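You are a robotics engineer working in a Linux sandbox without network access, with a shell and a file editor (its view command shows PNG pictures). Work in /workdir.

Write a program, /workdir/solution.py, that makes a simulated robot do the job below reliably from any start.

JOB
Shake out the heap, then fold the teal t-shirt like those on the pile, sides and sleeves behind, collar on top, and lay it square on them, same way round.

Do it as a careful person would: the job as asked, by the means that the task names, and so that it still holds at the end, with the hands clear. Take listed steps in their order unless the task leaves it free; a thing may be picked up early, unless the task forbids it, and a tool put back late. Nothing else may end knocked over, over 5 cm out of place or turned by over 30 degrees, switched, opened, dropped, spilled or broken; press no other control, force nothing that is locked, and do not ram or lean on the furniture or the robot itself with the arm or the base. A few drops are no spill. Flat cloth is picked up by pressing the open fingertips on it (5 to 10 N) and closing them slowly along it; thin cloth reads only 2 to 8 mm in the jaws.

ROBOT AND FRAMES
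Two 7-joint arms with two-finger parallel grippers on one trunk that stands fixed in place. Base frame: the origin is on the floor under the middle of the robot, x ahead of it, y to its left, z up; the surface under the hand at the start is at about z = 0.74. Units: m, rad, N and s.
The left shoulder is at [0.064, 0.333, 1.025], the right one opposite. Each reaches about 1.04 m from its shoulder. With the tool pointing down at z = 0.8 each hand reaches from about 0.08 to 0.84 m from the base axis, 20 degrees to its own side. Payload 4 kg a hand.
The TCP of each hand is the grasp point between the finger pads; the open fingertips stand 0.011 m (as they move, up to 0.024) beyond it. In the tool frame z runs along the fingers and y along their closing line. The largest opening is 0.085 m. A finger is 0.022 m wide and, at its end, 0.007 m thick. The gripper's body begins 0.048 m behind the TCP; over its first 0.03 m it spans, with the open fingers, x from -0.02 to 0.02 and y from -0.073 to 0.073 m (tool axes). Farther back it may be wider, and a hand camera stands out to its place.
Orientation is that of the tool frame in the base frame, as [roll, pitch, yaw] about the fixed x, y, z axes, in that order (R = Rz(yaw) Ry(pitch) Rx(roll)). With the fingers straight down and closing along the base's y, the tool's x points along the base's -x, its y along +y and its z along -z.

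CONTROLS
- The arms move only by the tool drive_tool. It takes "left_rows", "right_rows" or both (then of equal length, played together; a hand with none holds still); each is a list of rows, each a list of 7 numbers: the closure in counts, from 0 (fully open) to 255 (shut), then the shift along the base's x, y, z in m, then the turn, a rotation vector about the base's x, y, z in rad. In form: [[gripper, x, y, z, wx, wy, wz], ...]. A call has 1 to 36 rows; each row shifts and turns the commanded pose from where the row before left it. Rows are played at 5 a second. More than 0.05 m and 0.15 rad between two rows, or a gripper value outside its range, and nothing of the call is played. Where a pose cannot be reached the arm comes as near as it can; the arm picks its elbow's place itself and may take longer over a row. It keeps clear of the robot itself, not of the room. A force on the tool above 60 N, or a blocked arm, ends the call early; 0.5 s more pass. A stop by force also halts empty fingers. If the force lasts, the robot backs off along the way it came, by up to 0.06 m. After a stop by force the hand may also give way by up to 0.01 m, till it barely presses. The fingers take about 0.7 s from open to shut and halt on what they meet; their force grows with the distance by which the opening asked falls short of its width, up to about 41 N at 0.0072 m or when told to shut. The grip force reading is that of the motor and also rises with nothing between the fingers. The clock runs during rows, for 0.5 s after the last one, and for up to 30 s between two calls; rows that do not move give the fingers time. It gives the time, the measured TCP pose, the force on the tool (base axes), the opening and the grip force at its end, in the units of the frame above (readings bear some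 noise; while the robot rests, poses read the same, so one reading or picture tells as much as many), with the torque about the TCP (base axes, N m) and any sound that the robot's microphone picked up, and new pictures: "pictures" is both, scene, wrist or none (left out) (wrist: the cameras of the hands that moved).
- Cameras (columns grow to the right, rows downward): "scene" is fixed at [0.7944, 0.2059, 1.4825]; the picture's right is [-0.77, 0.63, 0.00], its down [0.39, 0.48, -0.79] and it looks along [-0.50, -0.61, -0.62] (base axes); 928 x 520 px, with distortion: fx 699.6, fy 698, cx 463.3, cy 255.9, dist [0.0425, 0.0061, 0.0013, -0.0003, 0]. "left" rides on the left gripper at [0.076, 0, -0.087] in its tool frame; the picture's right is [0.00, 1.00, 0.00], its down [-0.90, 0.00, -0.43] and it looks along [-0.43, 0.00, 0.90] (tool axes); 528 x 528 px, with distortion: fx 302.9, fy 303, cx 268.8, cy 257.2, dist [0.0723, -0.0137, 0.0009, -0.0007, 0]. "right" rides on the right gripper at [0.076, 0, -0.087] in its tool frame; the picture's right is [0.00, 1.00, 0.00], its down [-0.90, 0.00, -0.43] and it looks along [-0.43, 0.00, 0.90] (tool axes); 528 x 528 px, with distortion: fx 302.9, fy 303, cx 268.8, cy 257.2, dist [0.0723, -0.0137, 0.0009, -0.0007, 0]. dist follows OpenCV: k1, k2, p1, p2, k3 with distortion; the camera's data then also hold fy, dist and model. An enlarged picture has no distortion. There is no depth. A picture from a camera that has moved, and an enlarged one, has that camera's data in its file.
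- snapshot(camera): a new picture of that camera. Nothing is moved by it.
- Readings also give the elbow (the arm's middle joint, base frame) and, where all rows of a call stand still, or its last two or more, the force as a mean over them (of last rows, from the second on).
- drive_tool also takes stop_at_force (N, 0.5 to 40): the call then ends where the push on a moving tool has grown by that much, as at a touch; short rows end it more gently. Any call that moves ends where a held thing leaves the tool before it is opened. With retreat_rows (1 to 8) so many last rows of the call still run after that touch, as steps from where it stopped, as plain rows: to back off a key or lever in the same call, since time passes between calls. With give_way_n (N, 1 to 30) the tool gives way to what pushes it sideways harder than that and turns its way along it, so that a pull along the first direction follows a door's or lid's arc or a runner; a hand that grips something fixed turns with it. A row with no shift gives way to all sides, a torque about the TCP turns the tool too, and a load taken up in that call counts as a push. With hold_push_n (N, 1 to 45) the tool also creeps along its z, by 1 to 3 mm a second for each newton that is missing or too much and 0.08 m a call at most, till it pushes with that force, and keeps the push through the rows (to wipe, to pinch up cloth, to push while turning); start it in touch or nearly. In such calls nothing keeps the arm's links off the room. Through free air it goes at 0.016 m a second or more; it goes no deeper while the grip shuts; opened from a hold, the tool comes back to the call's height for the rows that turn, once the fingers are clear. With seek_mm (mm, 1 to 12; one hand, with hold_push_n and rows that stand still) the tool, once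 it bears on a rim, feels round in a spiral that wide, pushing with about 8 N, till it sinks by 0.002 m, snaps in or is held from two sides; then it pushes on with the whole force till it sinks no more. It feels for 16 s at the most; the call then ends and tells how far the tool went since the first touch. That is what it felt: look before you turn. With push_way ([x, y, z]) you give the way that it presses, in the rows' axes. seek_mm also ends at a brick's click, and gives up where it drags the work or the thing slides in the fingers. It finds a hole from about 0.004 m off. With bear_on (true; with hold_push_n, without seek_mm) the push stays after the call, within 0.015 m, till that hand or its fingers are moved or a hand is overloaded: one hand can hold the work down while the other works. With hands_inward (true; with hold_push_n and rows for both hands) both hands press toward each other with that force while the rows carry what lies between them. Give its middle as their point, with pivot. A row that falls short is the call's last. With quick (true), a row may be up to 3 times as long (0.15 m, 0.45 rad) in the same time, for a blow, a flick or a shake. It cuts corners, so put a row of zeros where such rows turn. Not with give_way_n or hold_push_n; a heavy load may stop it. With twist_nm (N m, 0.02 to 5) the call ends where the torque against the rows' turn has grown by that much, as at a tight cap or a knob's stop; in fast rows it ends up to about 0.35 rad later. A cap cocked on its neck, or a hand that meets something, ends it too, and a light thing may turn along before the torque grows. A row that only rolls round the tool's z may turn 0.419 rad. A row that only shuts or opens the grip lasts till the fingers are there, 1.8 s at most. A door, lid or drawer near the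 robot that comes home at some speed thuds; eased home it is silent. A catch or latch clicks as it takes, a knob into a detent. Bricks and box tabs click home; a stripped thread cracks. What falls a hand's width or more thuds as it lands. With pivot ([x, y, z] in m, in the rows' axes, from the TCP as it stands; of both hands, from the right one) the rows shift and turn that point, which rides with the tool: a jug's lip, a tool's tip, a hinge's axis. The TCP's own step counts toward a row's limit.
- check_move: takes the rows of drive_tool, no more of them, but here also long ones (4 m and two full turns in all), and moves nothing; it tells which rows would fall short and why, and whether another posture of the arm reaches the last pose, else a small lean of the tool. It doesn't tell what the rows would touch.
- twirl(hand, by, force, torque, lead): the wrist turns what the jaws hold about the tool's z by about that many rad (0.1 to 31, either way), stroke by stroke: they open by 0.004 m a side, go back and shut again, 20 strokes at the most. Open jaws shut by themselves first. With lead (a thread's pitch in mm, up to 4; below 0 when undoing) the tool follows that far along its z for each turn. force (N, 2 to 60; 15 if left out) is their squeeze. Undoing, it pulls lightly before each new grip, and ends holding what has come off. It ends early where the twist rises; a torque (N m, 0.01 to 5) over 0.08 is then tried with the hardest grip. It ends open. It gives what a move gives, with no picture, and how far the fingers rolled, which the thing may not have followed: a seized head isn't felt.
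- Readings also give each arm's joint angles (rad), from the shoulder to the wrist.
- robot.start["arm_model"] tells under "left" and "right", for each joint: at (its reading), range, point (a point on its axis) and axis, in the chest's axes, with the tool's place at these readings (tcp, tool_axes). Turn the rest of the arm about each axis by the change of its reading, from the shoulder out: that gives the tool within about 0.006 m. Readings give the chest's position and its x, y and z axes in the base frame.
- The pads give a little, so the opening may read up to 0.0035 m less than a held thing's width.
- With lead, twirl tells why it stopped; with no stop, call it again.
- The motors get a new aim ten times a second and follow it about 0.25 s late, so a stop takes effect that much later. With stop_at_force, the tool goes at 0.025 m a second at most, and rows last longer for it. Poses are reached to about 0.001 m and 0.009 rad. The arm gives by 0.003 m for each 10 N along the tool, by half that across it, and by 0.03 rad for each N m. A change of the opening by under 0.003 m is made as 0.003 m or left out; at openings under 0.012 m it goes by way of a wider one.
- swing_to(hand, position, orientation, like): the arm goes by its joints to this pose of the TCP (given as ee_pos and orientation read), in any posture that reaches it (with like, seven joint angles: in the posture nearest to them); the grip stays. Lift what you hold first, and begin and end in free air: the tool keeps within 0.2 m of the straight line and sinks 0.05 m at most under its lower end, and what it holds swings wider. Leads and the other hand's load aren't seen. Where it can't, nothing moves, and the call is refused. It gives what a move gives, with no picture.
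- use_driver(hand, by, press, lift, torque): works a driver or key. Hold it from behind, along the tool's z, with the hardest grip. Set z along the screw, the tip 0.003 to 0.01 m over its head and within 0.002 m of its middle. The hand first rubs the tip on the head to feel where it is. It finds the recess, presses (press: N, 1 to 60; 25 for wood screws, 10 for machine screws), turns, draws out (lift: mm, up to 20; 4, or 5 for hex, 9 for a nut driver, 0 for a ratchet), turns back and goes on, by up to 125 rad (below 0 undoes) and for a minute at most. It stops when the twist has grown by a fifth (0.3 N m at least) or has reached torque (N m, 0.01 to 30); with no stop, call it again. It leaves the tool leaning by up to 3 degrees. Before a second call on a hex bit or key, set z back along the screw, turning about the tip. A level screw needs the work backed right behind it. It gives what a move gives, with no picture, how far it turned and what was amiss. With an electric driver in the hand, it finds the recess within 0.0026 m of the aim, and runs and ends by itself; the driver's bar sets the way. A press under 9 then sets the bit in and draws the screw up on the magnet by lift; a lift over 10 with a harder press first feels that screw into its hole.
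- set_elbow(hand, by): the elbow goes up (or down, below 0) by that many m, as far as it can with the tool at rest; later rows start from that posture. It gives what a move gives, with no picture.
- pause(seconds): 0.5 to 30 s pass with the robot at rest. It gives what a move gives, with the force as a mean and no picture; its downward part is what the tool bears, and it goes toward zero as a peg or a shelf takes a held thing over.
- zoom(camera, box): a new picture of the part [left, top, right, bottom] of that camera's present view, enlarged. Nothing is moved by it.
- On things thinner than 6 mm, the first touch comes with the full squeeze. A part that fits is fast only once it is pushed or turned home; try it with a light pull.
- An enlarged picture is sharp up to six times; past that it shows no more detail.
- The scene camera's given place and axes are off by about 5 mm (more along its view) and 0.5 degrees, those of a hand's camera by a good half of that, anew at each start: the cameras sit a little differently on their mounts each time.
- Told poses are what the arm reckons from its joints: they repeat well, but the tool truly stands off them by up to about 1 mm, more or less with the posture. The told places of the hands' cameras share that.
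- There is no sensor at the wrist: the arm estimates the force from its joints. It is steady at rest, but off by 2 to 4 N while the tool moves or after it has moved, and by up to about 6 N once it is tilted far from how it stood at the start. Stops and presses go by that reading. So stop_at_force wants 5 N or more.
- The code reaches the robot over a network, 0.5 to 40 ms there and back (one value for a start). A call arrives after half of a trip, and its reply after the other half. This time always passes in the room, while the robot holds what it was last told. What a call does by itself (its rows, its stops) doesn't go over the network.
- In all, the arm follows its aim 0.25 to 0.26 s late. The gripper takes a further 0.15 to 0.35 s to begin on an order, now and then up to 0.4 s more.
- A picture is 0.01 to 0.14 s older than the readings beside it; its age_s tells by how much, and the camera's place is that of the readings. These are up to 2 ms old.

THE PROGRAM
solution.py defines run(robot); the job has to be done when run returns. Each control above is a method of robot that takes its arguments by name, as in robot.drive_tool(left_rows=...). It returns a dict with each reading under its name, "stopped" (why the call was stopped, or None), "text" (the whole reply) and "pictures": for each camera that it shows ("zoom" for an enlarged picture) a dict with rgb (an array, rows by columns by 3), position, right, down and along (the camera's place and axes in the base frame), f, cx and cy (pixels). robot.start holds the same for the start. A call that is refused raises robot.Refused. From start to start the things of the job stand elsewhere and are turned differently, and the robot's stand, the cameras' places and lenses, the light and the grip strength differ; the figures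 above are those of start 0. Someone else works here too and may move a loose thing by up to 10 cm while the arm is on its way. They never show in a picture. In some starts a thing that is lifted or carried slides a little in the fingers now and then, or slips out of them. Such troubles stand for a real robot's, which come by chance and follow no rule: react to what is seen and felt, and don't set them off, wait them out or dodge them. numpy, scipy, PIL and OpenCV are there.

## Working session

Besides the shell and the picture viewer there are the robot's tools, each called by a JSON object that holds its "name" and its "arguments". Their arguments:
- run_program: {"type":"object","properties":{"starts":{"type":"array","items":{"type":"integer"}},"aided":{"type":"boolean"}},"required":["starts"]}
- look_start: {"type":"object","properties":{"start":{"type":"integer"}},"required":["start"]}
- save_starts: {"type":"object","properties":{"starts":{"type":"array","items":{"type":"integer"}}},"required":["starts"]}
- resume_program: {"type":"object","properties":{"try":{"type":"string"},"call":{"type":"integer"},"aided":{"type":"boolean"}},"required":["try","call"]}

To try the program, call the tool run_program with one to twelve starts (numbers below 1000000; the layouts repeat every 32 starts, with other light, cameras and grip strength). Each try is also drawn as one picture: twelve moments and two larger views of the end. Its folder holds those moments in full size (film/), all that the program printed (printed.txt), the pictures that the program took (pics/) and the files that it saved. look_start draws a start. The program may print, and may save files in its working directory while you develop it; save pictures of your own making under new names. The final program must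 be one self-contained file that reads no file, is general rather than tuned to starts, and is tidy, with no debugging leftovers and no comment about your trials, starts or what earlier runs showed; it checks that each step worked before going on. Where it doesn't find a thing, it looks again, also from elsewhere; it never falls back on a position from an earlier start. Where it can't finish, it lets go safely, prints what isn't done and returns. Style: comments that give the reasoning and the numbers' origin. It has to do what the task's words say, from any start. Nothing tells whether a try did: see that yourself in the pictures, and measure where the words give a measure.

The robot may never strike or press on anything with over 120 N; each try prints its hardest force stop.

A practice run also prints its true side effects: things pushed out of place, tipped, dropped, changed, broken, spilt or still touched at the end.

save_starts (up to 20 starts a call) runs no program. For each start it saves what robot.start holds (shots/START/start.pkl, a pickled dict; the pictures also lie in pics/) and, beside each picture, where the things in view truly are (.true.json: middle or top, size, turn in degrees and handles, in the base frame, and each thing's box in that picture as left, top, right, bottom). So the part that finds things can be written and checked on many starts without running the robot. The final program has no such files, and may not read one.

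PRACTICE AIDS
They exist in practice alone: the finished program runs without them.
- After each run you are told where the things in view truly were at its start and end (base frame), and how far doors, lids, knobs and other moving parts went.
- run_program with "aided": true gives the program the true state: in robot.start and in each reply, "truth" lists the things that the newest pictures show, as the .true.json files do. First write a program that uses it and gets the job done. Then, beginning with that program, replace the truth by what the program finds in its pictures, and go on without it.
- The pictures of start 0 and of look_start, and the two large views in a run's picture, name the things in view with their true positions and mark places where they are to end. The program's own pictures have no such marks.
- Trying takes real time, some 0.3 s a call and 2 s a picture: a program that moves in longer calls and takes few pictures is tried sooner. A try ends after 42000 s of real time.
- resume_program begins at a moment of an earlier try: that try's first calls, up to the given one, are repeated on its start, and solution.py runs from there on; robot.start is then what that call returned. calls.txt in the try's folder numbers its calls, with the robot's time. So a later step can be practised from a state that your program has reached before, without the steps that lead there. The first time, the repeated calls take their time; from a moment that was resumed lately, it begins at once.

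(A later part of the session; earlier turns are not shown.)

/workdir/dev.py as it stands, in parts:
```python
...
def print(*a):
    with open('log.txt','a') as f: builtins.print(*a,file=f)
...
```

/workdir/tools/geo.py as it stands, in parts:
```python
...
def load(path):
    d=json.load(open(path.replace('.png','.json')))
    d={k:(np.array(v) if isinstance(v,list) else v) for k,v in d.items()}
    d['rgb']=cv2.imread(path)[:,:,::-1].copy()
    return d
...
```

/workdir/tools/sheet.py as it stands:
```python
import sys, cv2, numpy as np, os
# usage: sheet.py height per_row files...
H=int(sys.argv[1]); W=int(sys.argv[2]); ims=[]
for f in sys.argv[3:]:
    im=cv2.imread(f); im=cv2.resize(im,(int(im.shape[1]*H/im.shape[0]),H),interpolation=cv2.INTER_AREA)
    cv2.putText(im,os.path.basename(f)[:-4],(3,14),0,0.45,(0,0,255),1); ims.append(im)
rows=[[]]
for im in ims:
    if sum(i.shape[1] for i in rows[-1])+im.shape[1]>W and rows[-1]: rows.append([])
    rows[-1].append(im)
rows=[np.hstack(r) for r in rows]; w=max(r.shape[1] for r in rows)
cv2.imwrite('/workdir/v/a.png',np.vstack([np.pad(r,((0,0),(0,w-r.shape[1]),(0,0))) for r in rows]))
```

View /workdir/v/a.png

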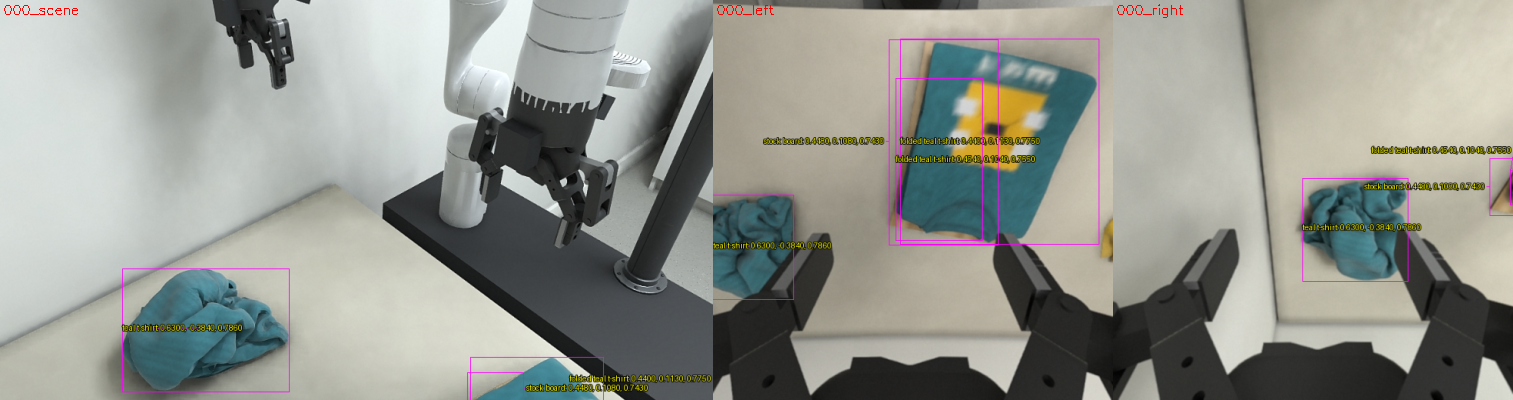

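```bash
cd /workdir; R=runs/008_start11/pics; python tools/sheet.py 420 2000 $R/017_left.png $R/018_left.png $R/019_left.png $R/019_scene.png $R/021_scene.png $R/022_scene.png $R/023_scene.png $R/023_left.png $R/023_right.png $R/024_left.png $R/024_right.png $R/024_scene.png; cat runs/008_start11/log.txt | cut -c1-220 | tail -62
```

```text
    right [0.5998, -0.1999, 1.6988] w 0.0072 F [0.7, 3.0, -5.3] q [0.17, 0.18, -0.12, 0.41, 0.07, 1.0, -0.02]
    T [[0.673, -0.219, 1.184], [0.564, -0.175, 1.111], [0.718, -0.175, 1.321], [0.599, -0.251, 1.478]] [0.649, -0.188, 1.657] 0.08 1.738
#9 drive_tool t=28.9 wall=1041 stop=None
    left [0.5665, -0.1793, 1.1262] w 0.0036 F [0.3, -1.9, 4.3] q [0.98, 0.57, 0.26, 1.96, 0.03, -0.95, -0.16]
    right [0.5998, -0.1999, 1.6988] w 0.0072 F [0.8, 3.0, -5.3] q [0.17, 0.18, -0.12, 0.41, 0.07, 1.0, -0.02]
    T [[0.676, -0.218, 1.184], [0.566, -0.177, 1.12], [0.718, -0.175, 1.321], [0.6, -0.251, 1.478]] [0.649, -0.188, 1.657] 0.08 1.738
#10 drive_tool t=35.2 wall=1231 stop=None
    left [0.5995, 0.2, 1.6999] w 0.0036 F [0.7, -2.4, 1.5] q [0.1, 0.18, -0.23, 0.42, 0.11, 0.98, -0.02]
    right [0.5758, -0.0899, 1.2513] w 0.0852 F [1.0, 2.9, -6.3] q [0.64, 0.02, 0.22, 2.21, 0.02, -0.66, -0.01]
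    T [[0.687, 0.222, 1.3], [0.598, 0.202, 1.694], [0.687, 0.232, 1.205], [0.586, 0.113, 0.969]] [0.604, 0.157, 1.061] 0.1 1.727
#11 drive_tool t=37.2 wall=1281 stop=None
    left [0.5995, 0.2005, 1.7008] w 0.0036 F [-0.8, -3.1, 2.1] q [0.1, 0.18, -0.23, 0.42, 0.11, 0.98, -0.02]
    right [0.5432, -0.0277, 0.9677] w 0.0852 F [1.4, 4.5, -3.9] q [0.64, 0.95, 0.1, 2.46, -0.03, -1.84, -0.1]
    T [[0.682, 0.228, 1.301], [0.598, 0.202, 1.695], [0.684, 0.238, 1.207], [0.57, 0.163, 0.97]] [0.596, 0.197, 1.063] 0.08 1.728
#12 drive_tool t=38.7 wall=1330 stop=None
    left [0.6002, 0.1999, 1.6998] w 0.0036 F [-0.2, -2.9, 2.4] q [0.1, 0.18, -0.23, 0.42, 0.11, 0.98, -0.02]
    right [0.4264, 0.1068, 0.9702] w 0.0852 F [1.2, 3.8, -7.9] q [0.86, 0.93, -0.0, 2.46, 0.01, -1.82, 0.0]
    T [[0.686, 0.224, 1.299], [0.598, 0.202, 1.694], [0.687, 0.233, 1.206], [0.576, 0.159, 0.968]] [0.601, 0.187, 1.06] 0.09 1.727
#13 drive_tool t=41.0 wall=1432 stop=None
    left [0.6, 0.2, 1.7] w 0.0036 F [0.4, -1.8, 0.9] q [0.1, 0.18, -0.23, 0.42, 0.11, 0.98, -0.02]
    right [0.5787, 0.1644, 0.9821] w 0.0852 F [0.9, 2.7, -5.8] q [0.79, 0.9, 0.04, 2.0, -0.0, -1.32, -0.04]
    T [[0.689, 0.221, 1.3], [0.598, 0.202, 1.694], [0.692, 0.23, 1.206], [0.593, 0.173, 0.967]] [0.609, 0.179, 1.06] 0.09 1.728
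#14 drive_tool t=45.1 wall=1671 stop=None
    left [0.6001, 0.1999, 1.6999] w 0.0036 F [0.7, -2.2, 0.7] q [0.1, 0.18, -0.23, 0.42, 0.11, 0.98, -0.02]
    right [0.5801, 0.1625, 0.9815] w 0.0024 F [-1.1, 2.7, -5.0] q [0.79, 0.9, 0.04, 2.0, 0.0, -1.32, -0.03]
    T [[0.69, 0.221, 1.3], [0.598, 0.202, 1.694], [0.693, 0.23, 1.206], [0.617, 0.18, 0.969]] [0.607, 0.184, 1.06] 0.09 1.728
#15 drive_tool t=51.5 wall=1881 stop=None
    left [0.5772, 0.0904, 1.25] w 0.0852 F [-1.3, -3.1, 2.6] q [0.6, 0.03, 0.18, 2.21, 0.01, -0.67, -0.02]
    right [0.6002, -0.1999, 1.7002] w 0.0024 F [-0.7, 2.8, -6.9] q [0.13, 0.17, -0.19, 0.43, 0.1, 0.97, -0.03]
    T [[0.637, -0.247, 1.184], [0.578, 0.135, 1.257], [0.628, -0.262, 1.004], [0.622, -0.183, 1.693]] [0.547, -0.212, 1.34] 0.13 1.719
#16 drive_tool t=53.4 wall=1914 stop=None
    left [0.5427, 0.028, 1.0042] w 0.0852 F [2.0, -3.0, 3.3] q [0.64, 0.8, 0.1, 2.48, -0.01, -1.7, -0.08]
    right [0.5999, -0.2001, 1.7001] w 0.0024 F [1.5, 2.9, -6.0] q [0.13, 0.17, -0.19, 0.44, 0.1, 0.97, -0.03]
    T [[0.632, -0.274, 1.187], [0.612, -0.153, 0.942], [0.604, -0.253, 1.006], [0.622, -0.182, 1.693]] [0.568, -0.223, 1.335] 0.08 1.718
#17 drive_tool t=54.8 wall=1938 stop=None
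    left [0.4265, -0.1073, 1.0033] w 0.0852 F [0.6, -3.1, 4.2] q [0.86, 0.81, -0.02, 2.47, 0.0, -1.71, 0.02]
    right [0.6, -0.2001, 1.6999] w 0.0024 F [1.7, 2.1, -4.5] q [0.13, 0.17, -0.19, 0.44, 0.1, 0.96, -0.03]
    T [[0.569, -0.229, 1.183], [0.695, -0.161, 0.938], [0.582, -0.185, 1.006], [0.625, -0.179, 1.691]] [0.567, -0.164, 1.336] 0.09 1.718
#18 drive_tool t=57.2 wall=1972 stop=None
    left [0.5844, -0.1892, 1.0202] w 0.0852 F [-0.6, -2.6, 4.2] q [0.8, 0.82, 0.03, 1.93, 0.0, -1.18, -0.02]
    right [0.6, -0.1999, 1.7] w 0.0024 F [1.4, 1.4, -4.5] q [0.13, 0.17, -0.19, 0.44, 0.1, 0.97, -0.03]
    T [[0.584, -0.241, 1.18], [0.676, -0.152, 0.938], [0.596, -0.189, 1.006], [0.625, -0.179, 1.692]] [0.566, -0.172, 1.336] 0.09 1.718
#19 drive_tool t=60.7 wall=2026 stop=None
    left [0.5863, -0.189, 1.021] w 0.0036 F [0.7, -2.7, 3.9] q [0.79, 0.82, 0.03, 1.92, 0.01, -1.18, -0.02]
    right [0.6, -0.2, 1.7] w 0.0024 F [1.4, 1.5, -4.5] q [0.13, 0.17, -0.19, 0.44, 0.1, 0.97, -0.03]
    T [[0.588, -0.241, 1.179], [0.684, -0.162, 0.938], [0.595, -0.195, 1.008], [0.626, -0.179, 1.691]] [0.57, -0.168, 1.335] 0.09 1.718
#20 drive_tool t=66.4 wall=2180 stop=None
    left [0.5582, 0.287, 1.5202] w 0.004 F [1.1, -4.0, -1.0] q [1.39, -0.25, 0.8, 1.08, -2.5, -1.07, 2.8]
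    right [0.5587, -0.3903, 1.5205] w 0.0024 F [0.0, 5.5, -2.6] q [-0.14, -0.1, -0.0, 1.05, -0.02, 0.98, 0.01]
    T [[0.61, -0.253, 1.026], [0.58, 0.202, 1.034], [0.563, 0.288, 1.505], [0.585, -0.376, 1.516]] [0.565, -0.024, 1.522] 0.14 1.553
#21 drive_tool t=69.6 wall=2267 stop=None
    left [0.5603, 0.2922, 1.5206] w 0.004 F [0.0, -3.6, 0.3] q [1.4, -0.25, 0.82, 1.08, -2.5, -1.07, 2.79]
    right [0.5607, -0.3893, 1.5193] w 0.0024 F [1.5, 4.9, -3.3] q [-0.13, -0.1, -0.0, 1.05, -0.01, 0.97, 0.01]
    T [[0.611, -0.251, 1.024], [0.581, 0.21, 1.033], [0.566, 0.293, 1.506], [0.588, -0.374, 1.514]] [0.63, -0.032, 1.412] 0.13 1.547
#22 drive_tool t=72.9 wall=2346 stop=None
    left [0.7593, 0.2896, 1.1998] w 0.004 F [0.8, -1.8, 0.3] q [2.47, -0.5, 2.03, 1.42, -2.18, -0.63, 2.49]
    right [0.7598, -0.3906, 1.2021] w 0.0024 F [0.0, 4.7, -1.6] q [-0.1, 0.33, -0.03, 1.39, 0.03, 0.46, -0.02]
    T [[0.792, -0.25, 0.743], [0.767, 0.199, 0.745], [0.761, 0.291, 1.185], [0.785, -0.374, 1.19]] [0.831, -0.033, 1.086] 0.17 1.225
#23 drive_tool t=76.6 wall=2439 stop=stopped in row 15 (left hand): the force on the tool passed its limit at 60 N (the readings are from after the stop); the commanded pose is now the measured one
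    left [0.2958, 0.2905, 0.8108] w 0.004 F [1.3, 0.7, 9.1] q [2.59, -0.48, 2.29, 2.52, -2.21, -0.46, 2.2]
    right [0.2975, -0.3888, 0.7975] w 0.0024 F [0.4, 4.1, -0.1] q [-0.25, 0.41, 0.0, 2.48, -0.01, 0.26, 0.0]
    T [[0.762, -0.28, 0.746], [0.767, 0.184, 0.752], [0.285, 0.294, 0.801], [0.307, -0.372, 0.772]] [0.431, -0.037, 0.768] 0.7 0.822
```

View /workdir/v/a.png

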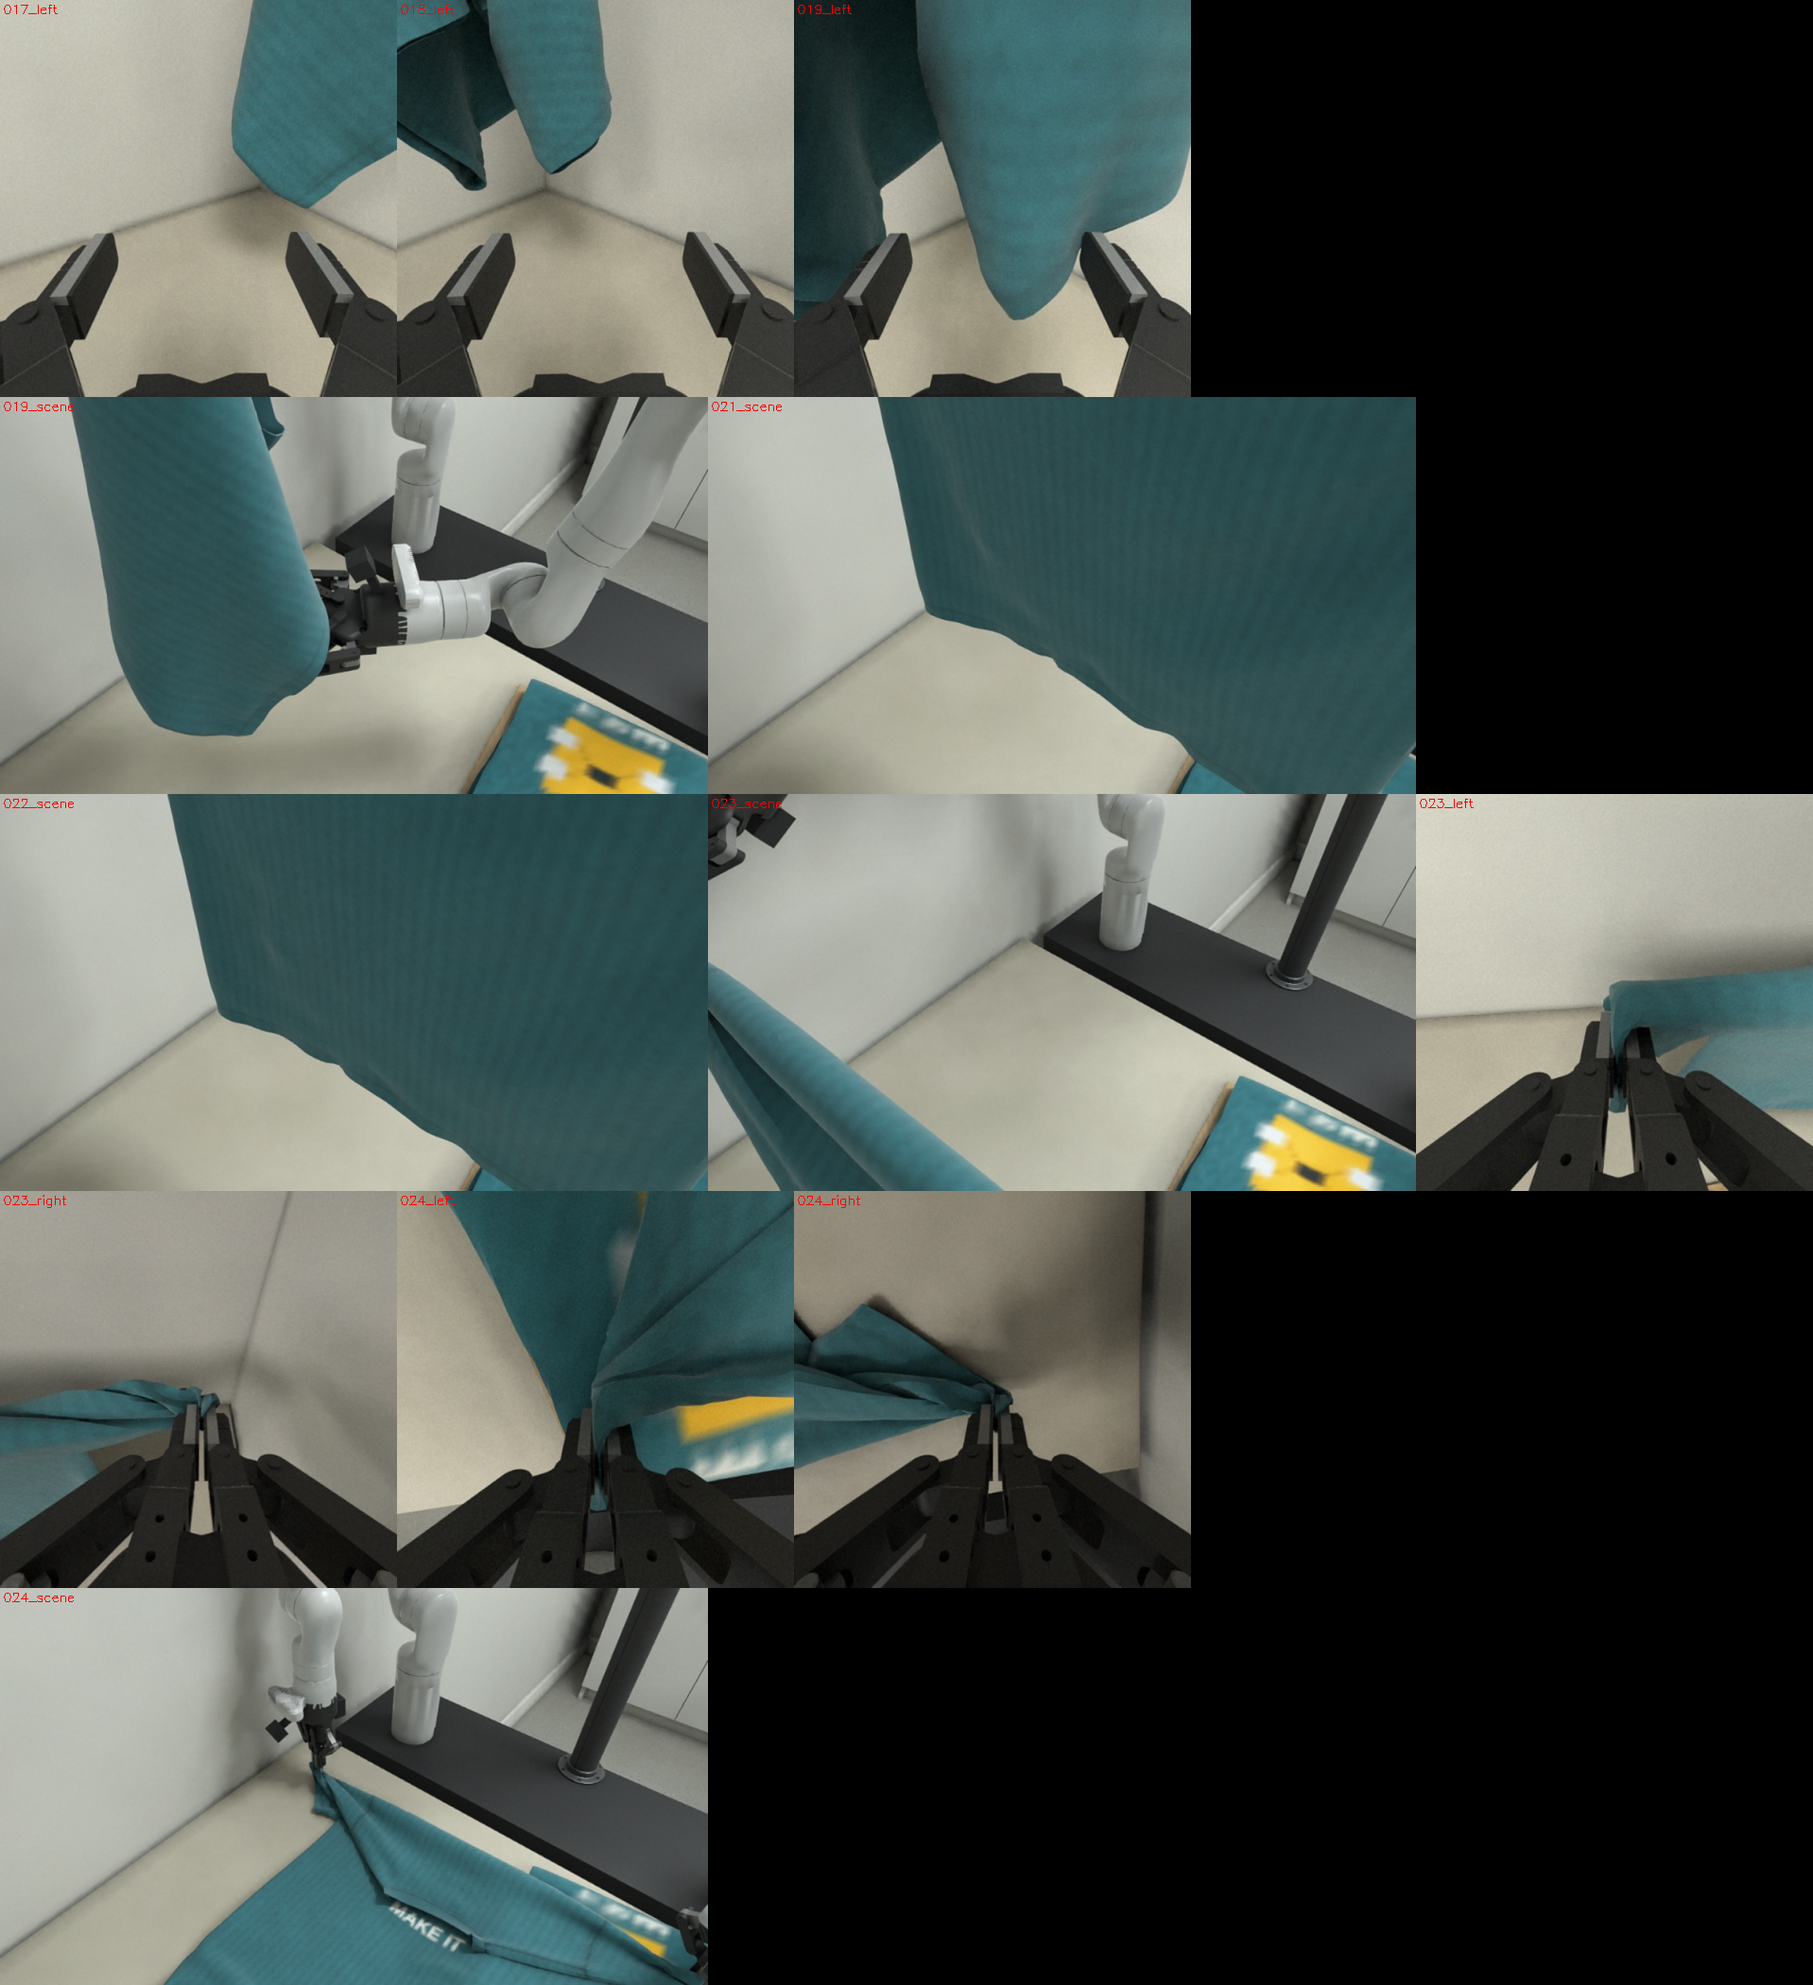

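```bash
cd /workdir; cut -c1-200 runs/008_start20/log.txt | tail -60; ls runs/008_start20/pics | grep png | tr '\n' ' '
```

```text
#1 drive_tool t=3.4 wall=11 stop=None
    left [0.3759, 0.0127, 1.0495] w 0.0851 F [0.3, 1.1, -1.2] q [1.58, 0.62, 1.41, 1.46, -0.61, 1.57, -0.2]
    right [0.4063, -0.4068, 1.0716] w 0.0851 F [-1.6, -1.5, -1.9] q [-0.4, 0.12, -0.21, 1.66, 0.03, 1.37, 0.2]
    T [[0.546, -0.216, 0.742], [0.568, -0.245, 0.741], [0.515, -0.292, 0.77], [0.521, -0.279, 0.744]] [0.664, -0.338, 0.818] 0.13 0.881
#2 swing_to t=8.0 wall=24 stop=None
    left [0.6107, 0.1824, 1.2501] w 0.0851 F [1.3, 1.8, -1.2] q [0.32, -0.02, 0.06, 1.73, 0.0, 0.39, -0.0]
    right [0.4062, -0.4071, 1.0715] w 0.0851 F [-1.1, -0.5, -2.1] q [-0.4, 0.12, -0.2, 1.66, 0.03, 1.37, 0.19]
    T [[0.546, -0.216, 0.742], [0.568, -0.245, 0.741], [0.515, -0.292, 0.77], [0.521, -0.279, 0.744]] [0.664, -0.338, 0.818] 0.13 0.881
#3 swing_to t=10.6 wall=32 stop=None
    left [0.6107, 0.1824, 1.25] w 0.0851 F [0.2, -0.4, -1.9] q [0.32, -0.02, 0.06, 1.73, 0.0, 0.39, -0.0]
    right [0.5795, -0.3009, 1.1] w 0.0851 F [-0.6, -0.4, -1.8] q [0.03, 0.31, -0.05, 1.35, 0.04, 1.23, -0.09]
    T [[0.546, -0.216, 0.742], [0.568, -0.245, 0.741], [0.515, -0.292, 0.77], [0.521, -0.279, 0.744]] [0.664, -0.338, 0.818] 0.13 0.881
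#4 drive_tool t=13.3 wall=147 stop=None
    left [0.6107, 0.1825, 1.25] w 0.0851 F [-0.4, -1.2, 1.2] q [0.32, -0.02, 0.06, 1.73, 0.0, 0.39, -0.0]
    right [0.6487, -0.3216, 0.8405] w 0.0851 F [0.3, 0.5, 0.0] q [-0.01, 0.84, -0.03, 1.24, 0.02, 1.06, -0.01]
    T [[0.546, -0.215, 0.742], [0.568, -0.245, 0.741], [0.514, -0.292, 0.77], [0.52, -0.279, 0.744]] [0.669, -0.341, 0.812] 0.13 0.86
000_left.png 000_right.png 000_scene.png 
```

```bash
mkdir -p /workdir/sim && cd /workdir/sim && cat > jit.py <<'EOF'
"""tiny Python-subset -> x86-64 AVX2 compiler. floats are 4-lane (scalar = all lanes equal, vec = x,y,z,0).
arg annotations: V (n,4 float64) D (float64) I (int32) B (uint8) arrays; int; float (scalar or 3-vector)"""
import ast, inspect, mmap, ctypes, struct, textwrap, numpy as np
V,D,I,B='V','D','I','B'
G=[1,6,7,8,9,10,11,3,12,13,14,15]
class C:
    def __init__(s,f):
        s.fn=ast.parse(textwrap.dedent(inspect.getsource(f))).body[0]; s.glob=f.__globals__
        s.b=bytearray(); s.var={}; s.n=1; s.const={}; s.lab=[]; s.fix=[]; s.loops=[]
        s.args=[(a.arg,a.annotation.id) for a in s.fn.args.args]
        for a,t in s.args: s.slot(a,{'int':'i','float':'f'}.get(t,t))
        for r in (3,5,12,13,14,15): s.b+=(b'\x41' if r>7 else b'')+bytes([0x50+(r&7)])
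        s.op(0x8b,5,7); s.end=s.label(); s.body(s.fn.body); s.put(s.end)
        s.b+=b'\xc5\xf8\x77'
        for r in (15,14,13,12,5,3): s.b+=(b'\x41' if r>7 else b'')+bytes([0x58+(r&7)])
        s.b+=b'\xc3'
        for p,l in s.fix: s.b[p:p+4]=struct.pack('<i',s.lab[l]-p-4)
        s.m=mmap.mmap(-1,len(s.b)+16,prot=7); s.m.write(bytes(s.b))
        s.f=ctypes.CFUNCTYPE(ctypes.c_int64,ctypes.c_void_p)(ctypes.addressof(ctypes.c_char.from_buffer(s.m)))
        raw=np.zeros(4*s.n+16); o=(-raw.ctypes.data%64)//8; s.F=raw[o:o+4*s.n].reshape(-1,4); s.Q=s.F.view(np.int64)
        for v,k in s.const.items():
            if v=='abs': s.Q[k]=2**63-1
            else: s.F[k]=v
        s.ptr=s.F.ctypes.data
    def __call__(s,*a):
        assert len(a)==len(s.args)
        for (n,t),v in zip(s.args,a):
            k=s.var[n][0]
            if t=='int': s.Q[k,0]=v
            elif t=='float': s.F[k]=v if np.ndim(v)==0 else (*v[:3],0)
            else:
                assert v.dtype=={'V':np.float64,'D':np.float64,'I':np.int32,'B':np.uint8}[t] and v.flags.c_contiguous,n
                s.Q[k,0]=v.ctypes.data
        return s.f(s.ptr)
    def slot(s,n,t):
        if n not in s.var: s.var[n]=(s.n,t); s.n+=1
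        assert s.var[n][1]==t,(n,t); return (5,None,0,32*s.var[n][0])
    def k(s,v):
        if v not in s.const: s.const[v]=s.n; s.n+=1
        return (5,None,0,32*s.const[v])
    def label(s): s.lab.append(None); return len(s.lab)-1
    def put(s,l): s.lab[l]=len(s.b)
    def jmp(s,l,cc=None): s.b+=b'\xe9' if cc is None else bytes([0x0f,0x80+cc]); s.fix.append((len(s.b),l)); s.b+=bytes(4)
    def rm(s,r,m):
        if isinstance(m,int): return r>>3,0,m>>3,bytes([0xc0|(r&7)<<3|m&7])
        b,x,sc,d=m
        if x is None and b&7!=4: return r>>3,0,b>>3,bytes([0x80|(r&7)<<3|b&7])+struct.pack('<i',d)
        if x is None: x=4
        return r>>3,x>>3,b>>3,bytes([0x84|(r&7)<<3,sc<<6|(x&7)<<3|b&7])+struct.pack('<i',d)
    def op(s,o,r,m,w=1,imm=b''):
        R,X,Bb,t=s.rm(r,m); s.b+=bytes([0x40|w<<3|R<<2|X<<1|Bb])+(bytes([o]) if o<256 else bytes([0x0f,o&255]))+t+imm
    def v(s,o,r,a,m,mp=1,pp=1,L=1,W=0,imm=None):
        R,X,Bb,t=s.rm(r,m); s.b+=bytes([0xc4,(R^1)<<7|(X^1)<<6|(Bb^1)<<5|mp,W<<7|(a^15)<<3|L<<2|pp,o])+t+(b'' if imm is None else bytes([imm]))
    def perm(s,r,m,i): s.v(1,r,0,m,3,W=1,imm=i)
    def cv(s,e):
        if isinstance(e,ast.Constant): return e.value
        if isinstance(e,ast.Name) and e.id not in s.var: return s.glob[e.id]
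        if isinstance(e,ast.UnaryOp) and isinstance(e.op,ast.USub) and s.cv(e.operand) is not None: return -s.cv(e.operand)
    def ty(s,e):
        c=s.cv(e)
        if c is not None: return 'i' if isinstance(c,int) else 'f'
        if isinstance(e,ast.Name): return s.var[e.id][1]
        if isinstance(e,ast.Subscript): return 'f' if s.var[e.value.id][1] in 'VD' else 'i'
        if isinstance(e,ast.UnaryOp): return s.ty(e.operand)
        if isinstance(e,ast.BinOp): return 'f' if isinstance(e.op,ast.Div) or 'f' in s.ty(e.left)+s.ty(e.right) else 'i'
        if isinstance(e,ast.Call):
            if e.func.id in('min','max'): return 'f' if 'f' in ''.join(map(s.ty,e.args)) else 'i'
            return 'i' if e.func.id=='int' else 'f'
        return 'f'
    def addr(s,e,g,y):
        t=s.var[e.value.id][1]; s.ie(e.slice,g,y); s.op(0x8b,0,s.slot(e.value.id,t))
        if t=='V': s.op(0xc1,4,G[g],imm=b'\x05')
        return t,(0,G[g],{'V':0,'D':3,'I':2,'B':0}[t],0)
    def iop(s,e,g,y):
        if isinstance(e,ast.Name) and e.id in s.var: return s.slot(e.id,'i')
        s.ie(e,g,y); return G[g]
    def ie(s,e,g,y):
        r=G[g]; c=s.cv(e); assert s.ty(e)=='i',ast.unparse(e)
        if c is not None: s.op(0xc7,0,r,imm=struct.pack('<i',c))
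        elif isinstance(e,ast.Name): s.op(0x8b,r,s.slot(e.id,'i'))
        elif isinstance(e,ast.Subscript): t,m=s.addr(e,g,y); s.op(0x63 if t=='I' else 0x1b6,r,m)
        elif isinstance(e,ast.UnaryOp): s.ie(e.operand,g,y); s.op(0xf7,3,r)
        elif isinstance(e,ast.Call):
            if e.func.id=='int': s.fe(e.args[0],g,y); s.v(9,y,0,y,3,imm=9); s.v(0x2c,r,0,y,pp=3,L=0,W=1)
            else:
                s.ie(e.args[0],g,y)
                for a in e.args[1:]: m=s.iop(a,g+1,y); s.op(0x3b,r,m); s.op(0x14f if e.func.id=='min' else 0x14c,r,m)
        else:
            s.ie(e.left,g,y); o=type(e.op).__name__
            if o in('LShift','RShift'): s.op(0xc1,4 if o=='LShift' else 7,r,imm=bytes([s.cv(e.right)])); return
            m=s.iop(e.right,g+1,y)
            if o in('FloorDiv','Mod'): s.op(0x8b,0,r); s.b+=b'\x48\x99'; s.op(0xf7,7,m); s.op(0x8b,r,0 if o=='FloorDiv' else 2)
            else: s.op({'Add':3,'Sub':0x2b,'Mult':0x1af,'BitAnd':0x23,'BitOr':0x0b,'BitXor':0x33}[o],r,m)
    def fop(s,e,g,y):
        c=s.cv(e)
        if c is not None: return s.k(float(c) if np.ndim(c)==0 else (*map(float,c),0.))
        if isinstance(e,ast.Name) and s.ty(e)=='f': return s.slot(e.id,'f')
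        s.fe(e,g,y); return y
    def fe(s,e,g,y):
        assert y<14
        if s.cv(e) is not None or (isinstance(e,ast.Name) and s.ty(e)=='f'): s.v(0x10,y,0,s.fop(e,g,y))
        elif s.ty(e)=='i': s.ie(e,g,y); s.v(0x57,y,y,y); s.v(0x2a,y,y,G[g],pp=3,L=0,W=1); s.v(0x19,y,0,y,2)
        elif isinstance(e,ast.Subscript):
            t,m=s.addr(e,g,y); s.v(0x10,y,0,m) if t=='V' else s.v(0x19,y,0,m,2)
        elif isinstance(e,ast.Attribute): s.perm(y,s.fop(e.value,g,y),0x55*'xyzw'.index(e.attr))
        elif isinstance(e,ast.UnaryOp): s.fe(e.operand,g,y); s.v(0x59,y,y,s.k(-1.))
        elif isinstance(e,ast.BinOp): s.fe(e.left,g,y); s.v({'Add':0x58,'Sub':0x5c,'Mult':0x59,'Div':0x5e}[type(e.op).__name__],y,y,s.fop(e.right,g,y+1))
        else:
            f,a=e.func.id,e.args; s.fe(a[0],g,y)
            if f in('min','max'):
                for b in a[1:]: s.v(0x5d if f=='min' else 0x5f,y,y,s.fop(b,g,y+1))
            elif f=='sqrt': s.v(0x51,y,0,y)
            elif f=='abs': s.v(0x54,y,y,s.k('abs'))
            elif f=='float': pass
            elif f in('dot','norm','sq'):
                s.v(0x59,y,y,s.fop(a[1],g,y+1) if f=='dot' else y); s.v(5,15,0,y,3,imm=5); s.v(0x58,y,y,15); s.v(6,15,y,y,3,imm=1); s.v(0x58,y,y,15)
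                if f=='norm': s.v(0x51,y,0,y)
            elif f=='cross':
                s.fe(a[1],g,y+1); s.perm(15,y+1,0xc9); s.perm(14,y,0xc9); s.v(0x59,15,15,y); s.v(0x59,14,14,y+1); s.v(0x5c,y,15,14); s.perm(y,y,0xc9)
            elif f=='vec':
                s.v(0x0d,y,y,s.fop(a[1],g,y+1),3,imm=2); s.v(0x0d,y,y,s.fop(a[2],g,y+1),3,imm=4); s.v(0x0d,y,y,s.k(0.),3,imm=8)
            else: raise NameError(f)
    def cond(s,e,l,when):
        if isinstance(e,ast.BoolOp):
            if isinstance(e.op,ast.And)!=when:
                for x in e.values: s.cond(x,l,when)
            else:
                o=s.label()
                for x in e.values[:-1]: s.cond(x,o,not when)
                s.cond(e.values[-1],l,when); s.put(o)
            return
        assert len(e.ops)==1; a,b,o=e.left,e.comparators[0],type(e.ops[0]).__name__
        if 'f' in s.ty(a)+s.ty(b):
            if o in('Lt','LtE'): a,b=b,a
            s.fe(a,0,0); s.v(0x2e,0,0,s.fop(b,0,1),L=0); cc={'Lt':7,'Gt':7,'LtE':3,'GtE':3,'Eq':4,'NotEq':5}[o]
        else: s.ie(a,0,0); s.op(0x3b,G[0],s.iop(b,1,0)); cc={'Lt':12,'GtE':13,'LtE':14,'Gt':15,'Eq':4,'NotEq':5}[o]
        s.jmp(l,cc if when else cc^1)
    def assign(s,t,e):
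        if isinstance(t,ast.Name):
            k=s.var[t.id][1] if t.id in s.var else s.ty(e)
            if k=='f': s.fe(e,0,0); s.v(0x11,0,0,s.slot(t.id,k))
            else: s.ie(e,0,0); s.op(0x89,G[0],s.slot(t.id,k))
        elif s.ty(t)=='f':
            s.fe(e,0,0); k,m=s.addr(t,0,1); s.v(0x11,0,0,m) if k=='V' else s.v(0x11,0,0,m,pp=3,L=0)
        else: s.ie(e,0,0); k,m=s.addr(t,1,0); s.op(0x89 if k=='I' else 0x88,G[0],m,0)
    def body(s,L):
        for n in L:
            if isinstance(n,ast.Assign): s.assign(n.targets[0],n.value)
            elif isinstance(n,ast.AugAssign): s.assign(n.target,ast.BinOp(n.target,n.op,n.value))
            elif isinstance(n,ast.If):
                a,b=s.label(),s.label(); s.cond(n.test,a,False); s.body(n.body)
                if n.orelse: s.jmp(b)
                s.put(a); s.body(n.orelse); s.put(b)
            elif isinstance(n,(ast.For,ast.While)):
                top,nx,out=s.label(),s.label(),s.label()
                if isinstance(n,ast.For):
                    a=n.iter.args; a=[ast.Constant(0)]+a if len(a)==1 else a; hi=ast.Name(f'_{top}')
                    s.assign(n.target,a[0]); s.assign(hi,a[1]); test=ast.Compare(n.target,[ast.Lt()],[hi])
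                else: test=n.test
                s.put(top); s.cond(test,out,False); s.loops.append((nx,out)); s.body(n.body); s.loops.pop(); s.put(nx)
                if isinstance(n,ast.For): s.op(0xff,0,s.slot(n.target.id,'i'))
                s.jmp(top); s.put(out)
            elif isinstance(n,ast.Continue): s.jmp(s.loops[-1][0])
            elif isinstance(n,ast.Break): s.jmp(s.loops[-1][1])
            elif isinstance(n,ast.Return): s.ie(n.value,0,0); s.op(0x8b,0,G[0]); s.jmp(s.end)
            elif not isinstance(n,(ast.Expr,ast.Pass)): raise SyntaxError(ast.unparse(n))
jit=C
if __name__=='__main__':
    import time
    @jit
    def t(X:V,E:I,L:D,n:int,k:float,O:B):
        c=0
        for e in range(n):
            i=E[2*e]; j=E[2*e+1]; d=X[i]-X[j]; L[e]=norm(cross(d,X[i]))*k+d.y+abs(-d.z)+max(i,j)+dot(vec(1,2,3),d)
            if L[e]>50 and (i%3==1 or j//2<20): c+=1; O[e]=int(L[e])&255
        return c
    X=np.random.rand(100,4); X[:,3]=0; E=np.random.randint(0,100,(100000,2)).astype(np.int32); L=np.zeros(len(E)); O=np.zeros(len(E),np.uint8)
    t0=time.time(); c=t(X,E,L,len(E),2.,O); print(time.time()-t0)
    d=(X[E[:,0]]-X[E[:,1]])[:,:3]; R=np.linalg.norm(np.cross(d,X[E[:,0],:3]),axis=1)*2+d[:,1]+abs(d[:,2])+E.max(1)+d@[1,2,3]
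    m=(R>50)&((E[:,0]%3==1)|(E[:,1]//2<20)); print(abs(R-L).max(),c,m.sum(),(O==np.floor(R)*m).all())
EOF
python jit.py; cat /tmp/fake.py; cd /workdir; python - <<'EOF'
import pickle,numpy as np
s=pickle.load(open('shots/0/start.pkl','rb'))
print(s.keys()); print(s['text'][:1500]); print({k:(v if k!='rgb' else v.shape) for k,v in s['pictures']['left'].items()}); print(s['arm_model'])
L=pickle.load(open('runs/008_start11/log.pkl','rb')); print(L[8][2]['text'])
EOF
```

```text
0.0020198822021484375
1.4210854715202004e-14 38815 38815 True
import sys,os; sys.path.insert(0,'/workdir/tools'); sys.path.insert(0,'/workdir')
from kin import *
import json
class Fake:
    def __init__(s,n):
        s.start=pickle.load(open(f'/workdir/shots/{n}/start.pkl','rb')); s.start['truth']=json.load(open(f'/workdir/shots/{n}/pics/000_right.true.json'))['things']
        s.A={h:Arm(s.start,h) for h in('left','right')}; s.q={h:s.A[h].at for h in s.A}; s.t=0; s.k=0
    def rep(s,txt=''):
        r={'time':round(s.t,1),'text':txt,'stopped':None,'pictures':{}}
        for h in s.A:
            p,R=s.A[h].fk(s.q[h]); r[h+'_ee_pos']=p.round(3).tolist(); r[h+'_orientation']=Rot.from_matrix(R).as_euler('xyz').tolist(); r[h+'_joint angles']=s.q[h]; r[h+'_width']=0.004
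        if s.t>4: r['truth']=[dict(name='teal t-shirt',own_corners=[[.58,0,1.2],[.65,-.05,1.15],[.6,0,.88],[.55,.03,.98]],neck=0,lies_open=0,top_z=0,centre=[.5,-.2,.75])]
        return r
    def swing_to(s,hand,position,orientation,like):
        s.q[hand],e=s.A[hand].ik(np.array(position),Rot.from_euler('xyz',orientation).as_matrix(),like); return s.rep(f'err {e:.3f}')
    def drive_tool(s,pictures=None,quick=False,**k):
        txt=''
        for h in s.A:
            if h+'_rows' not in k: continue
            p,R=s.A[h].fk(s.q[h]); w=0;dq=0
            for r in k[h+'_rows']:
                p=p+r[1:4]; R=Rot.from_rotvec(r[4:]).as_matrix()@R; q,e=s.A[h].ik(p,R,s.q[h]); w=max(w,e); dq=max(dq,abs(q-s.q[h]).max()); s.q[h]=q
            txt+=f'{h} worst {w:.3f} dq {dq:.2f} '; n=len(k[h+'_rows'])
        s.t+=0.2*n+0.5
        return s.rep(txt)
import solution
for n in map(int,sys.argv[1:]):
    os.makedirs(f'/tmp/start{n}',exist_ok=True); os.chdir(f'/tmp/start{n}'); solution.run(Fake(n))
dict_keys(['stopped', 'text', 'time', 'left_ee_pos', 'left_orientation', 'left_contact_force', 'left_moment', 'left_width', 'left_gripper_force', 'left_joint angles', 'left_elbow', 'right_ee_pos', 'right_orientation', 'right_contact_force', 'right_moment', 'right_width', 'right_gripper_force', 'right_joint angles', 'right_elbow', 'chest position', 'chest axes', 'pictures', 'arm_model'])
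time: 0.0
left_ee_pos: [0.3755, -0.0161, 1.1182]
left_orientation: [3.14, 0.0, -3.142]
left_contact_force: [0.0, 0.0, 0.0]
left_moment: [0.0, 0.0, 0.0]
left_width: 0.0852
left_gripper_force: 0.1
left_joint angles: [0.869, 0.375, 0.065, 1.161, -0.023, 1.609, 2.332]
left_elbow: [0.1638, 0.2159, 1.4158]
right_ee_pos: [0.4124, -0.4752, 1.126]
right_orientation: [3.141, 0.002, -3.14]
right_contact_force: [0.0, 0.0, 0.0]
right_moment: [0.0, 0.0, 0.0]
right_width: 0.0852
right_gripper_force: 0.1
right_joint angles: [0.298, 0.19, 0.873, 1.45, -0.145, 1.567, -2.576]
right_elbow: [0.143, -0.3121, 1.4369]
chest position: [-0.0, 0.0, 1.0247]
chest axes: [[1.0, 0.0004, 0.0], [-0.0004, 1.0, 0.0], [0.0, 0.0, 1.0]]
{'position': array([ 0.2998, -0.0155,  1.2055]), 'right': array([ 3.e-04,  1.e+00, -2.e-04]), 'down': array([ 9.031e-01, -1.000e-04,  4.293e-01]), 'along': array([ 4.293e-01, -3.000e-04, -9.031e-01]), 'f': 302.9, 'cx': 268.8, 'cy': 257.2, 'fy': 303.0, 'dist': array([ 0.0723, -0.0137,  0.0009, -0.0007,  0.    ]), 'model': 'radial', 'age_s': 0.023, 'rgb': (528, 528, 3)}
{'left': {'at': [0.86935, 0.37472, 0.06528, 1.15995, -0.02339, 1.6085, 2.33246], 'range': [[-3.05433, 3.05433], [-2.19911, 2.19911], [-3.05433, 3.05433], [0.03491, 2.53073], [-3.05433, 3.05433], [-2.04204, 2.04204], [-3.05433, 3.05433]], 'point': [[0.06, 0.33, -0.1284], [0.0641, 0.3335, 0.0], [0.1187, 0.2787, 0.1958], [0.1638, 0.2155, 0.3914], [0.3028, 0.0603, 0.3989], [0.3757, -0.0164, 0.4028], [0.3756, -0.0164, 0.2353]], 'axis': [[0.0, 0.0, -1.0], [0.7639, 0.6453, 0.0], [0.2362, -0.2797, 0.9306], [0.7231, 0.6903, 0.0239], [0.6894, -0.7234, 0.0367], [0.7239, 0.6899, 0.0005], [-0.0003, 0.001, -1.0]], 'slides': [False, False, False, False, False, False, False], 'tcp': [0.3755, -0.0162, 0.0933], 'tool_axes': [[-1.0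, 0.0002, 0.0003], [0.0002, 1.0, 0.001], [-0.0003, 0.001, -1.0]]}, 'right': {'at': [0.2988, 0.19042, 0.87249, 1.45037, -0.14539, 1.56696, -2.57558], 'range': [[-3.05433, 3.05433], [-2.19911, 2.19911], [-3.05433, 3.05433], [0.03491, 2.53073], [-3.05433, 3.05433], [-2.04204, 2.04204], [-3.05433, 3.05433]], 'point': [[0.06, -0.33, -0.1284], [0.0616, -0.3351, 0.0], [0.1015, -0.3295, 0.2066], [0.1429, -0.3125, 0.4122], [0.3223, -0.4187, 0.4107], [0.4119, -0.4753, 0.4105], [0.4121, -0.4753, 0.243]], 'axis': [[0.0, 0.0, 1.0], [-0.2944, 0.9557, 0.0], [-0.1808, -0.0557, -0.9819], [0.5295, 0.8359, -0.1449], [-0.8446, 0.5355, 0.0027], [0.5355, 0.8446, 0.0], [-0.0009, 0.0006, 1.0]], 'slides': [False, False, False, False, False, False, False], 'tcp': [0.4122, -0.4754, 0.101], 'tool_axes': [[-1.0, -0.001, -0.0009], [-0.001, 1.0, -0.0006], [0.0009, -0.0006, -1.0]]}}
time: 28.9
left_ee_pos: [0.5665, -0.1793, 1.1262]
left_orientation: [1.187, -1.571, 1.178]
left_contact_force: [0.3, -1.9, 4.3]
left_mean force: [0.36, -2.02, 4.36]
left_moment: [0.49, 0.31, 0.58]
left_width: 0.0036
left_gripper_force: 17.8
left_joint angles: [0.979, 0.569, 0.264, 1.96, 0.028, -0.946, -0.159]
left_elbow: [0.1922, 0.1441, 1.3789]
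right_ee_pos: [0.5998, -0.1999, 1.6988]
right_orientation: [-3.051, -1.562, 0.145]
right_contact_force: [0.8, 3.0, -5.3]
right_mean force: [0.8, 2.99, -5.31]
right_moment: [0.35, -0.81, -0.01]
right_width: 0.0072
right_gripper_force: 19.4
right_joint angles: [0.173, 0.178, -0.12, 0.407, 0.066, 0.997, -0.016]
right_elbow: [0.133, -0.323, 1.439]
left joints allow a turn about the tool's z of: [6.109, -6.109]
chest position: [0.0001, -0.0, 1.0248]
chest axes: [[1.0, 0.0, 0.0], [0.0, 1.0, 0.0], [0.0, 0.0, 1.0]]
```

```bash
cd /workdir; python tools/sheet.py 330 2000 $(for s in 1 2 3 5 8 11 13 17 20 24 27 31; do echo shots/$s/pics/000_left.png; done); grep -h "T \[" runs/008_start*/log.txt | head -0; for s in 3 7 19 24 27 28 29 30 31; do echo == $s; tail -4 runs/008_start$s/log.txt | cut -c1-200; done
```

```text
== 3
#4 drive_tool t=12.2 wall=70 stop=None
    left [0.6104, 0.1825, 1.2497] w 0.0853 F [1.2, 4.1, 3.0] q [0.27, -0.02, 0.01, 1.72, 0.0, 0.4, 0.0]
    right [0.654, -0.3387, 0.8405] w 0.0853 F [0.0, -0.9, 0.1] q [-0.02, 0.86, -0.01, 1.22, 0.01, 1.07, -0.01]
    T [[0.515, -0.285, 0.742], [0.548, -0.303, 0.741], [0.52, -0.368, 0.771], [0.52, -0.354, 0.744]] [0.682, -0.346, 0.811] 0.13 0.865
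== 7
#10 drive_tool t=28.6 wall=1051 stop=stopped in row 7 (left hand): the held thing left the tool; the commanded pose is now the measured one
    left [0.616, -0.0378, 1.2513] w 0.0 F [-5.5, -3.2, 4.8] q [0.71, 0.25, 0.16, 1.96, 0.03, -0.65, -0.06]
    right [0.617, -0.2589, 1.5716] w 0.0059 F [2.0, 1.9, -1.5] q [0.05, -0.08, -0.05, 1.23, -0.05, 0.42, 0.04]
    T [[0.619, -0.249, 1.05], [0.686, -0.203, 0.979], [0.692, -0.194, 1.181], [0.612, -0.283, 1.338]] [0.671, -0.269, 1.511] 0.07 1.604
== 19
#4 drive_tool t=12.0 wall=66 stop=None
    left [0.6106, 0.1826, 1.2503] w 0.0852 F [-3.0, 1.1, 1.1] q [0.3, -0.02, 0.05, 1.73, -0.03, 0.39, 0.03]
    right [0.5989, -0.2721, 0.8405] w 0.0852 F [-0.2, 0.1, -0.2] q [0.03, 0.76, -0.13, 1.44, 0.1, 0.96, -0.08]
    T [[0.452, -0.255, 0.742], [0.488, -0.264, 0.741], [0.477, -0.334, 0.771], [0.473, -0.321, 0.744]] [0.629, -0.274, 0.811] 0.13 0.866
== 24
    left [0.4501, 0.0557, 1.2496] w 0.085 F [0.4, 1.8, -0.2] q [0.4, 0.36, -0.41, 0.8, 0.18, 1.83, -0.1]
    right [0.4588, -0.3797, 0.8611] w 0.085 F [0.6, 0.8, -0.8] q [2.59, -0.5, 2.61, 1.98, 0.4, 0.74, -0.33]
    > the right upper arm leant on something, up to 69 N
    T [[0.601, -0.208, 0.742], [0.316, -0.007, 0.754], [0.477, -0.398, 0.772], [0.537, -0.447, 0.741]] [0.32, -0.429, 0.742] 0.32 0.844
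== 27
#4 drive_tool t=11.9 wall=82 stop=None
    left [0.6106, 0.1829, 1.25] w 0.0853 F [1.2, 1.6, 3.7] q [0.26, -0.02, 0.0, 1.73, -0.01, 0.39, 0.01]
    right [0.6663, -0.2958, 0.8407] w 0.0853 F [1.1, 0.7, 0.0] q [0.04, 0.88, -0.04, 1.16, 0.04, 1.1, -0.02]
    T [[0.518, -0.289, 0.742], [0.555, -0.295, 0.741], [0.548, -0.366, 0.77], [0.544, -0.352, 0.744]] [0.695, -0.297, 0.812] 0.13 0.866
== 28
#4 drive_tool t=12.5 wall=98 stop=None
    left [0.6105, 0.1824, 1.2499] w 0.0851 F [0.8, -2.6, 1.3] q [0.26, -0.02, 0.0, 1.73, -0.01, 0.39, 0.01]
    right [0.6877, -0.3928, 0.8401] w 0.0851 F [-0.3, -0.5, 1.6] q [-0.09, 0.94, 0.02, 1.02, -0.01, 1.17, 0.01]
    T [[0.581, -0.29, 0.742], [0.604, -0.319, 0.741], [0.553, -0.368, 0.77], [0.558, -0.355, 0.744]] [0.711, -0.41, 0.811] 0.13 0.859
== 29
#4 drive_tool t=13.6 wall=71 stop=None
    left [0.6102, 0.1822, 1.2504] w 0.0851 F [-0.2, -0.5, 1.8] q [0.22, -0.02, -0.04, 1.72, -0.01, 0.4, 0.01]
    right [0.6765, -0.2764, 0.8405] w 0.0851 F [-1.5, 0.8, 0.1] q [0.07, 0.91, -0.04, 1.1, 0.04, 1.13, -0.02]
    T [[0.529, -0.275, 0.742], [0.566, -0.28, 0.741], [0.562, -0.351, 0.771], [0.557, -0.337, 0.744]] [0.706, -0.276, 0.811] 0.13 0.867
== 30
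#10 drive_tool t=28.2 wall=1071 stop=stopped in row 7 (right hand): the arm was blocked; the commanded pose is now the measured one
    left [0.5936, -0.077, 1.341] w 0.0043 F [-1.0, -3.2, 6.0] q [0.82, 0.16, 0.19, 1.76, 0.05, -0.37, -0.07]
    right [0.6016, -0.2228, 1.5428] w 0.0072 F [-4.9, 11.9, -8.0] q [0.1, -0.04, -0.08, 1.08, -0.05, 0.74, 0.03]
    T [[0.66, -0.007, 1.062], [0.771, -0.098, 1.002], [0.628, -0.319, 1.195], [0.589, -0.075, 1.328]] [0.638, -0.214, 1.47] 0.13 1.559
== 31
#14 drive_tool t=43.3 wall=1517 stop=None
    left [0.5995, 0.2012, 1.7007] w 0.0024 F [1.6, -2.3, -2.1] q [-0.02, 0.2, -0.52, 0.41, 0.31, 0.99, -0.08]
    right [0.6513, 0.0945, 1.3256] w 0.0 F [0.7, 0.1, 0.8] q [0.78, 0.29, 0.21, 1.61, 0.17, -0.34, -0.22]
    T [[0.685, 0.115, 1.307], [0.595, 0.203, 1.683], [0.664, 0.133, 1.202], [0.637, 0.159, 0.958]] [0.515, 0.186, 1.043] 0.08 1.723
```

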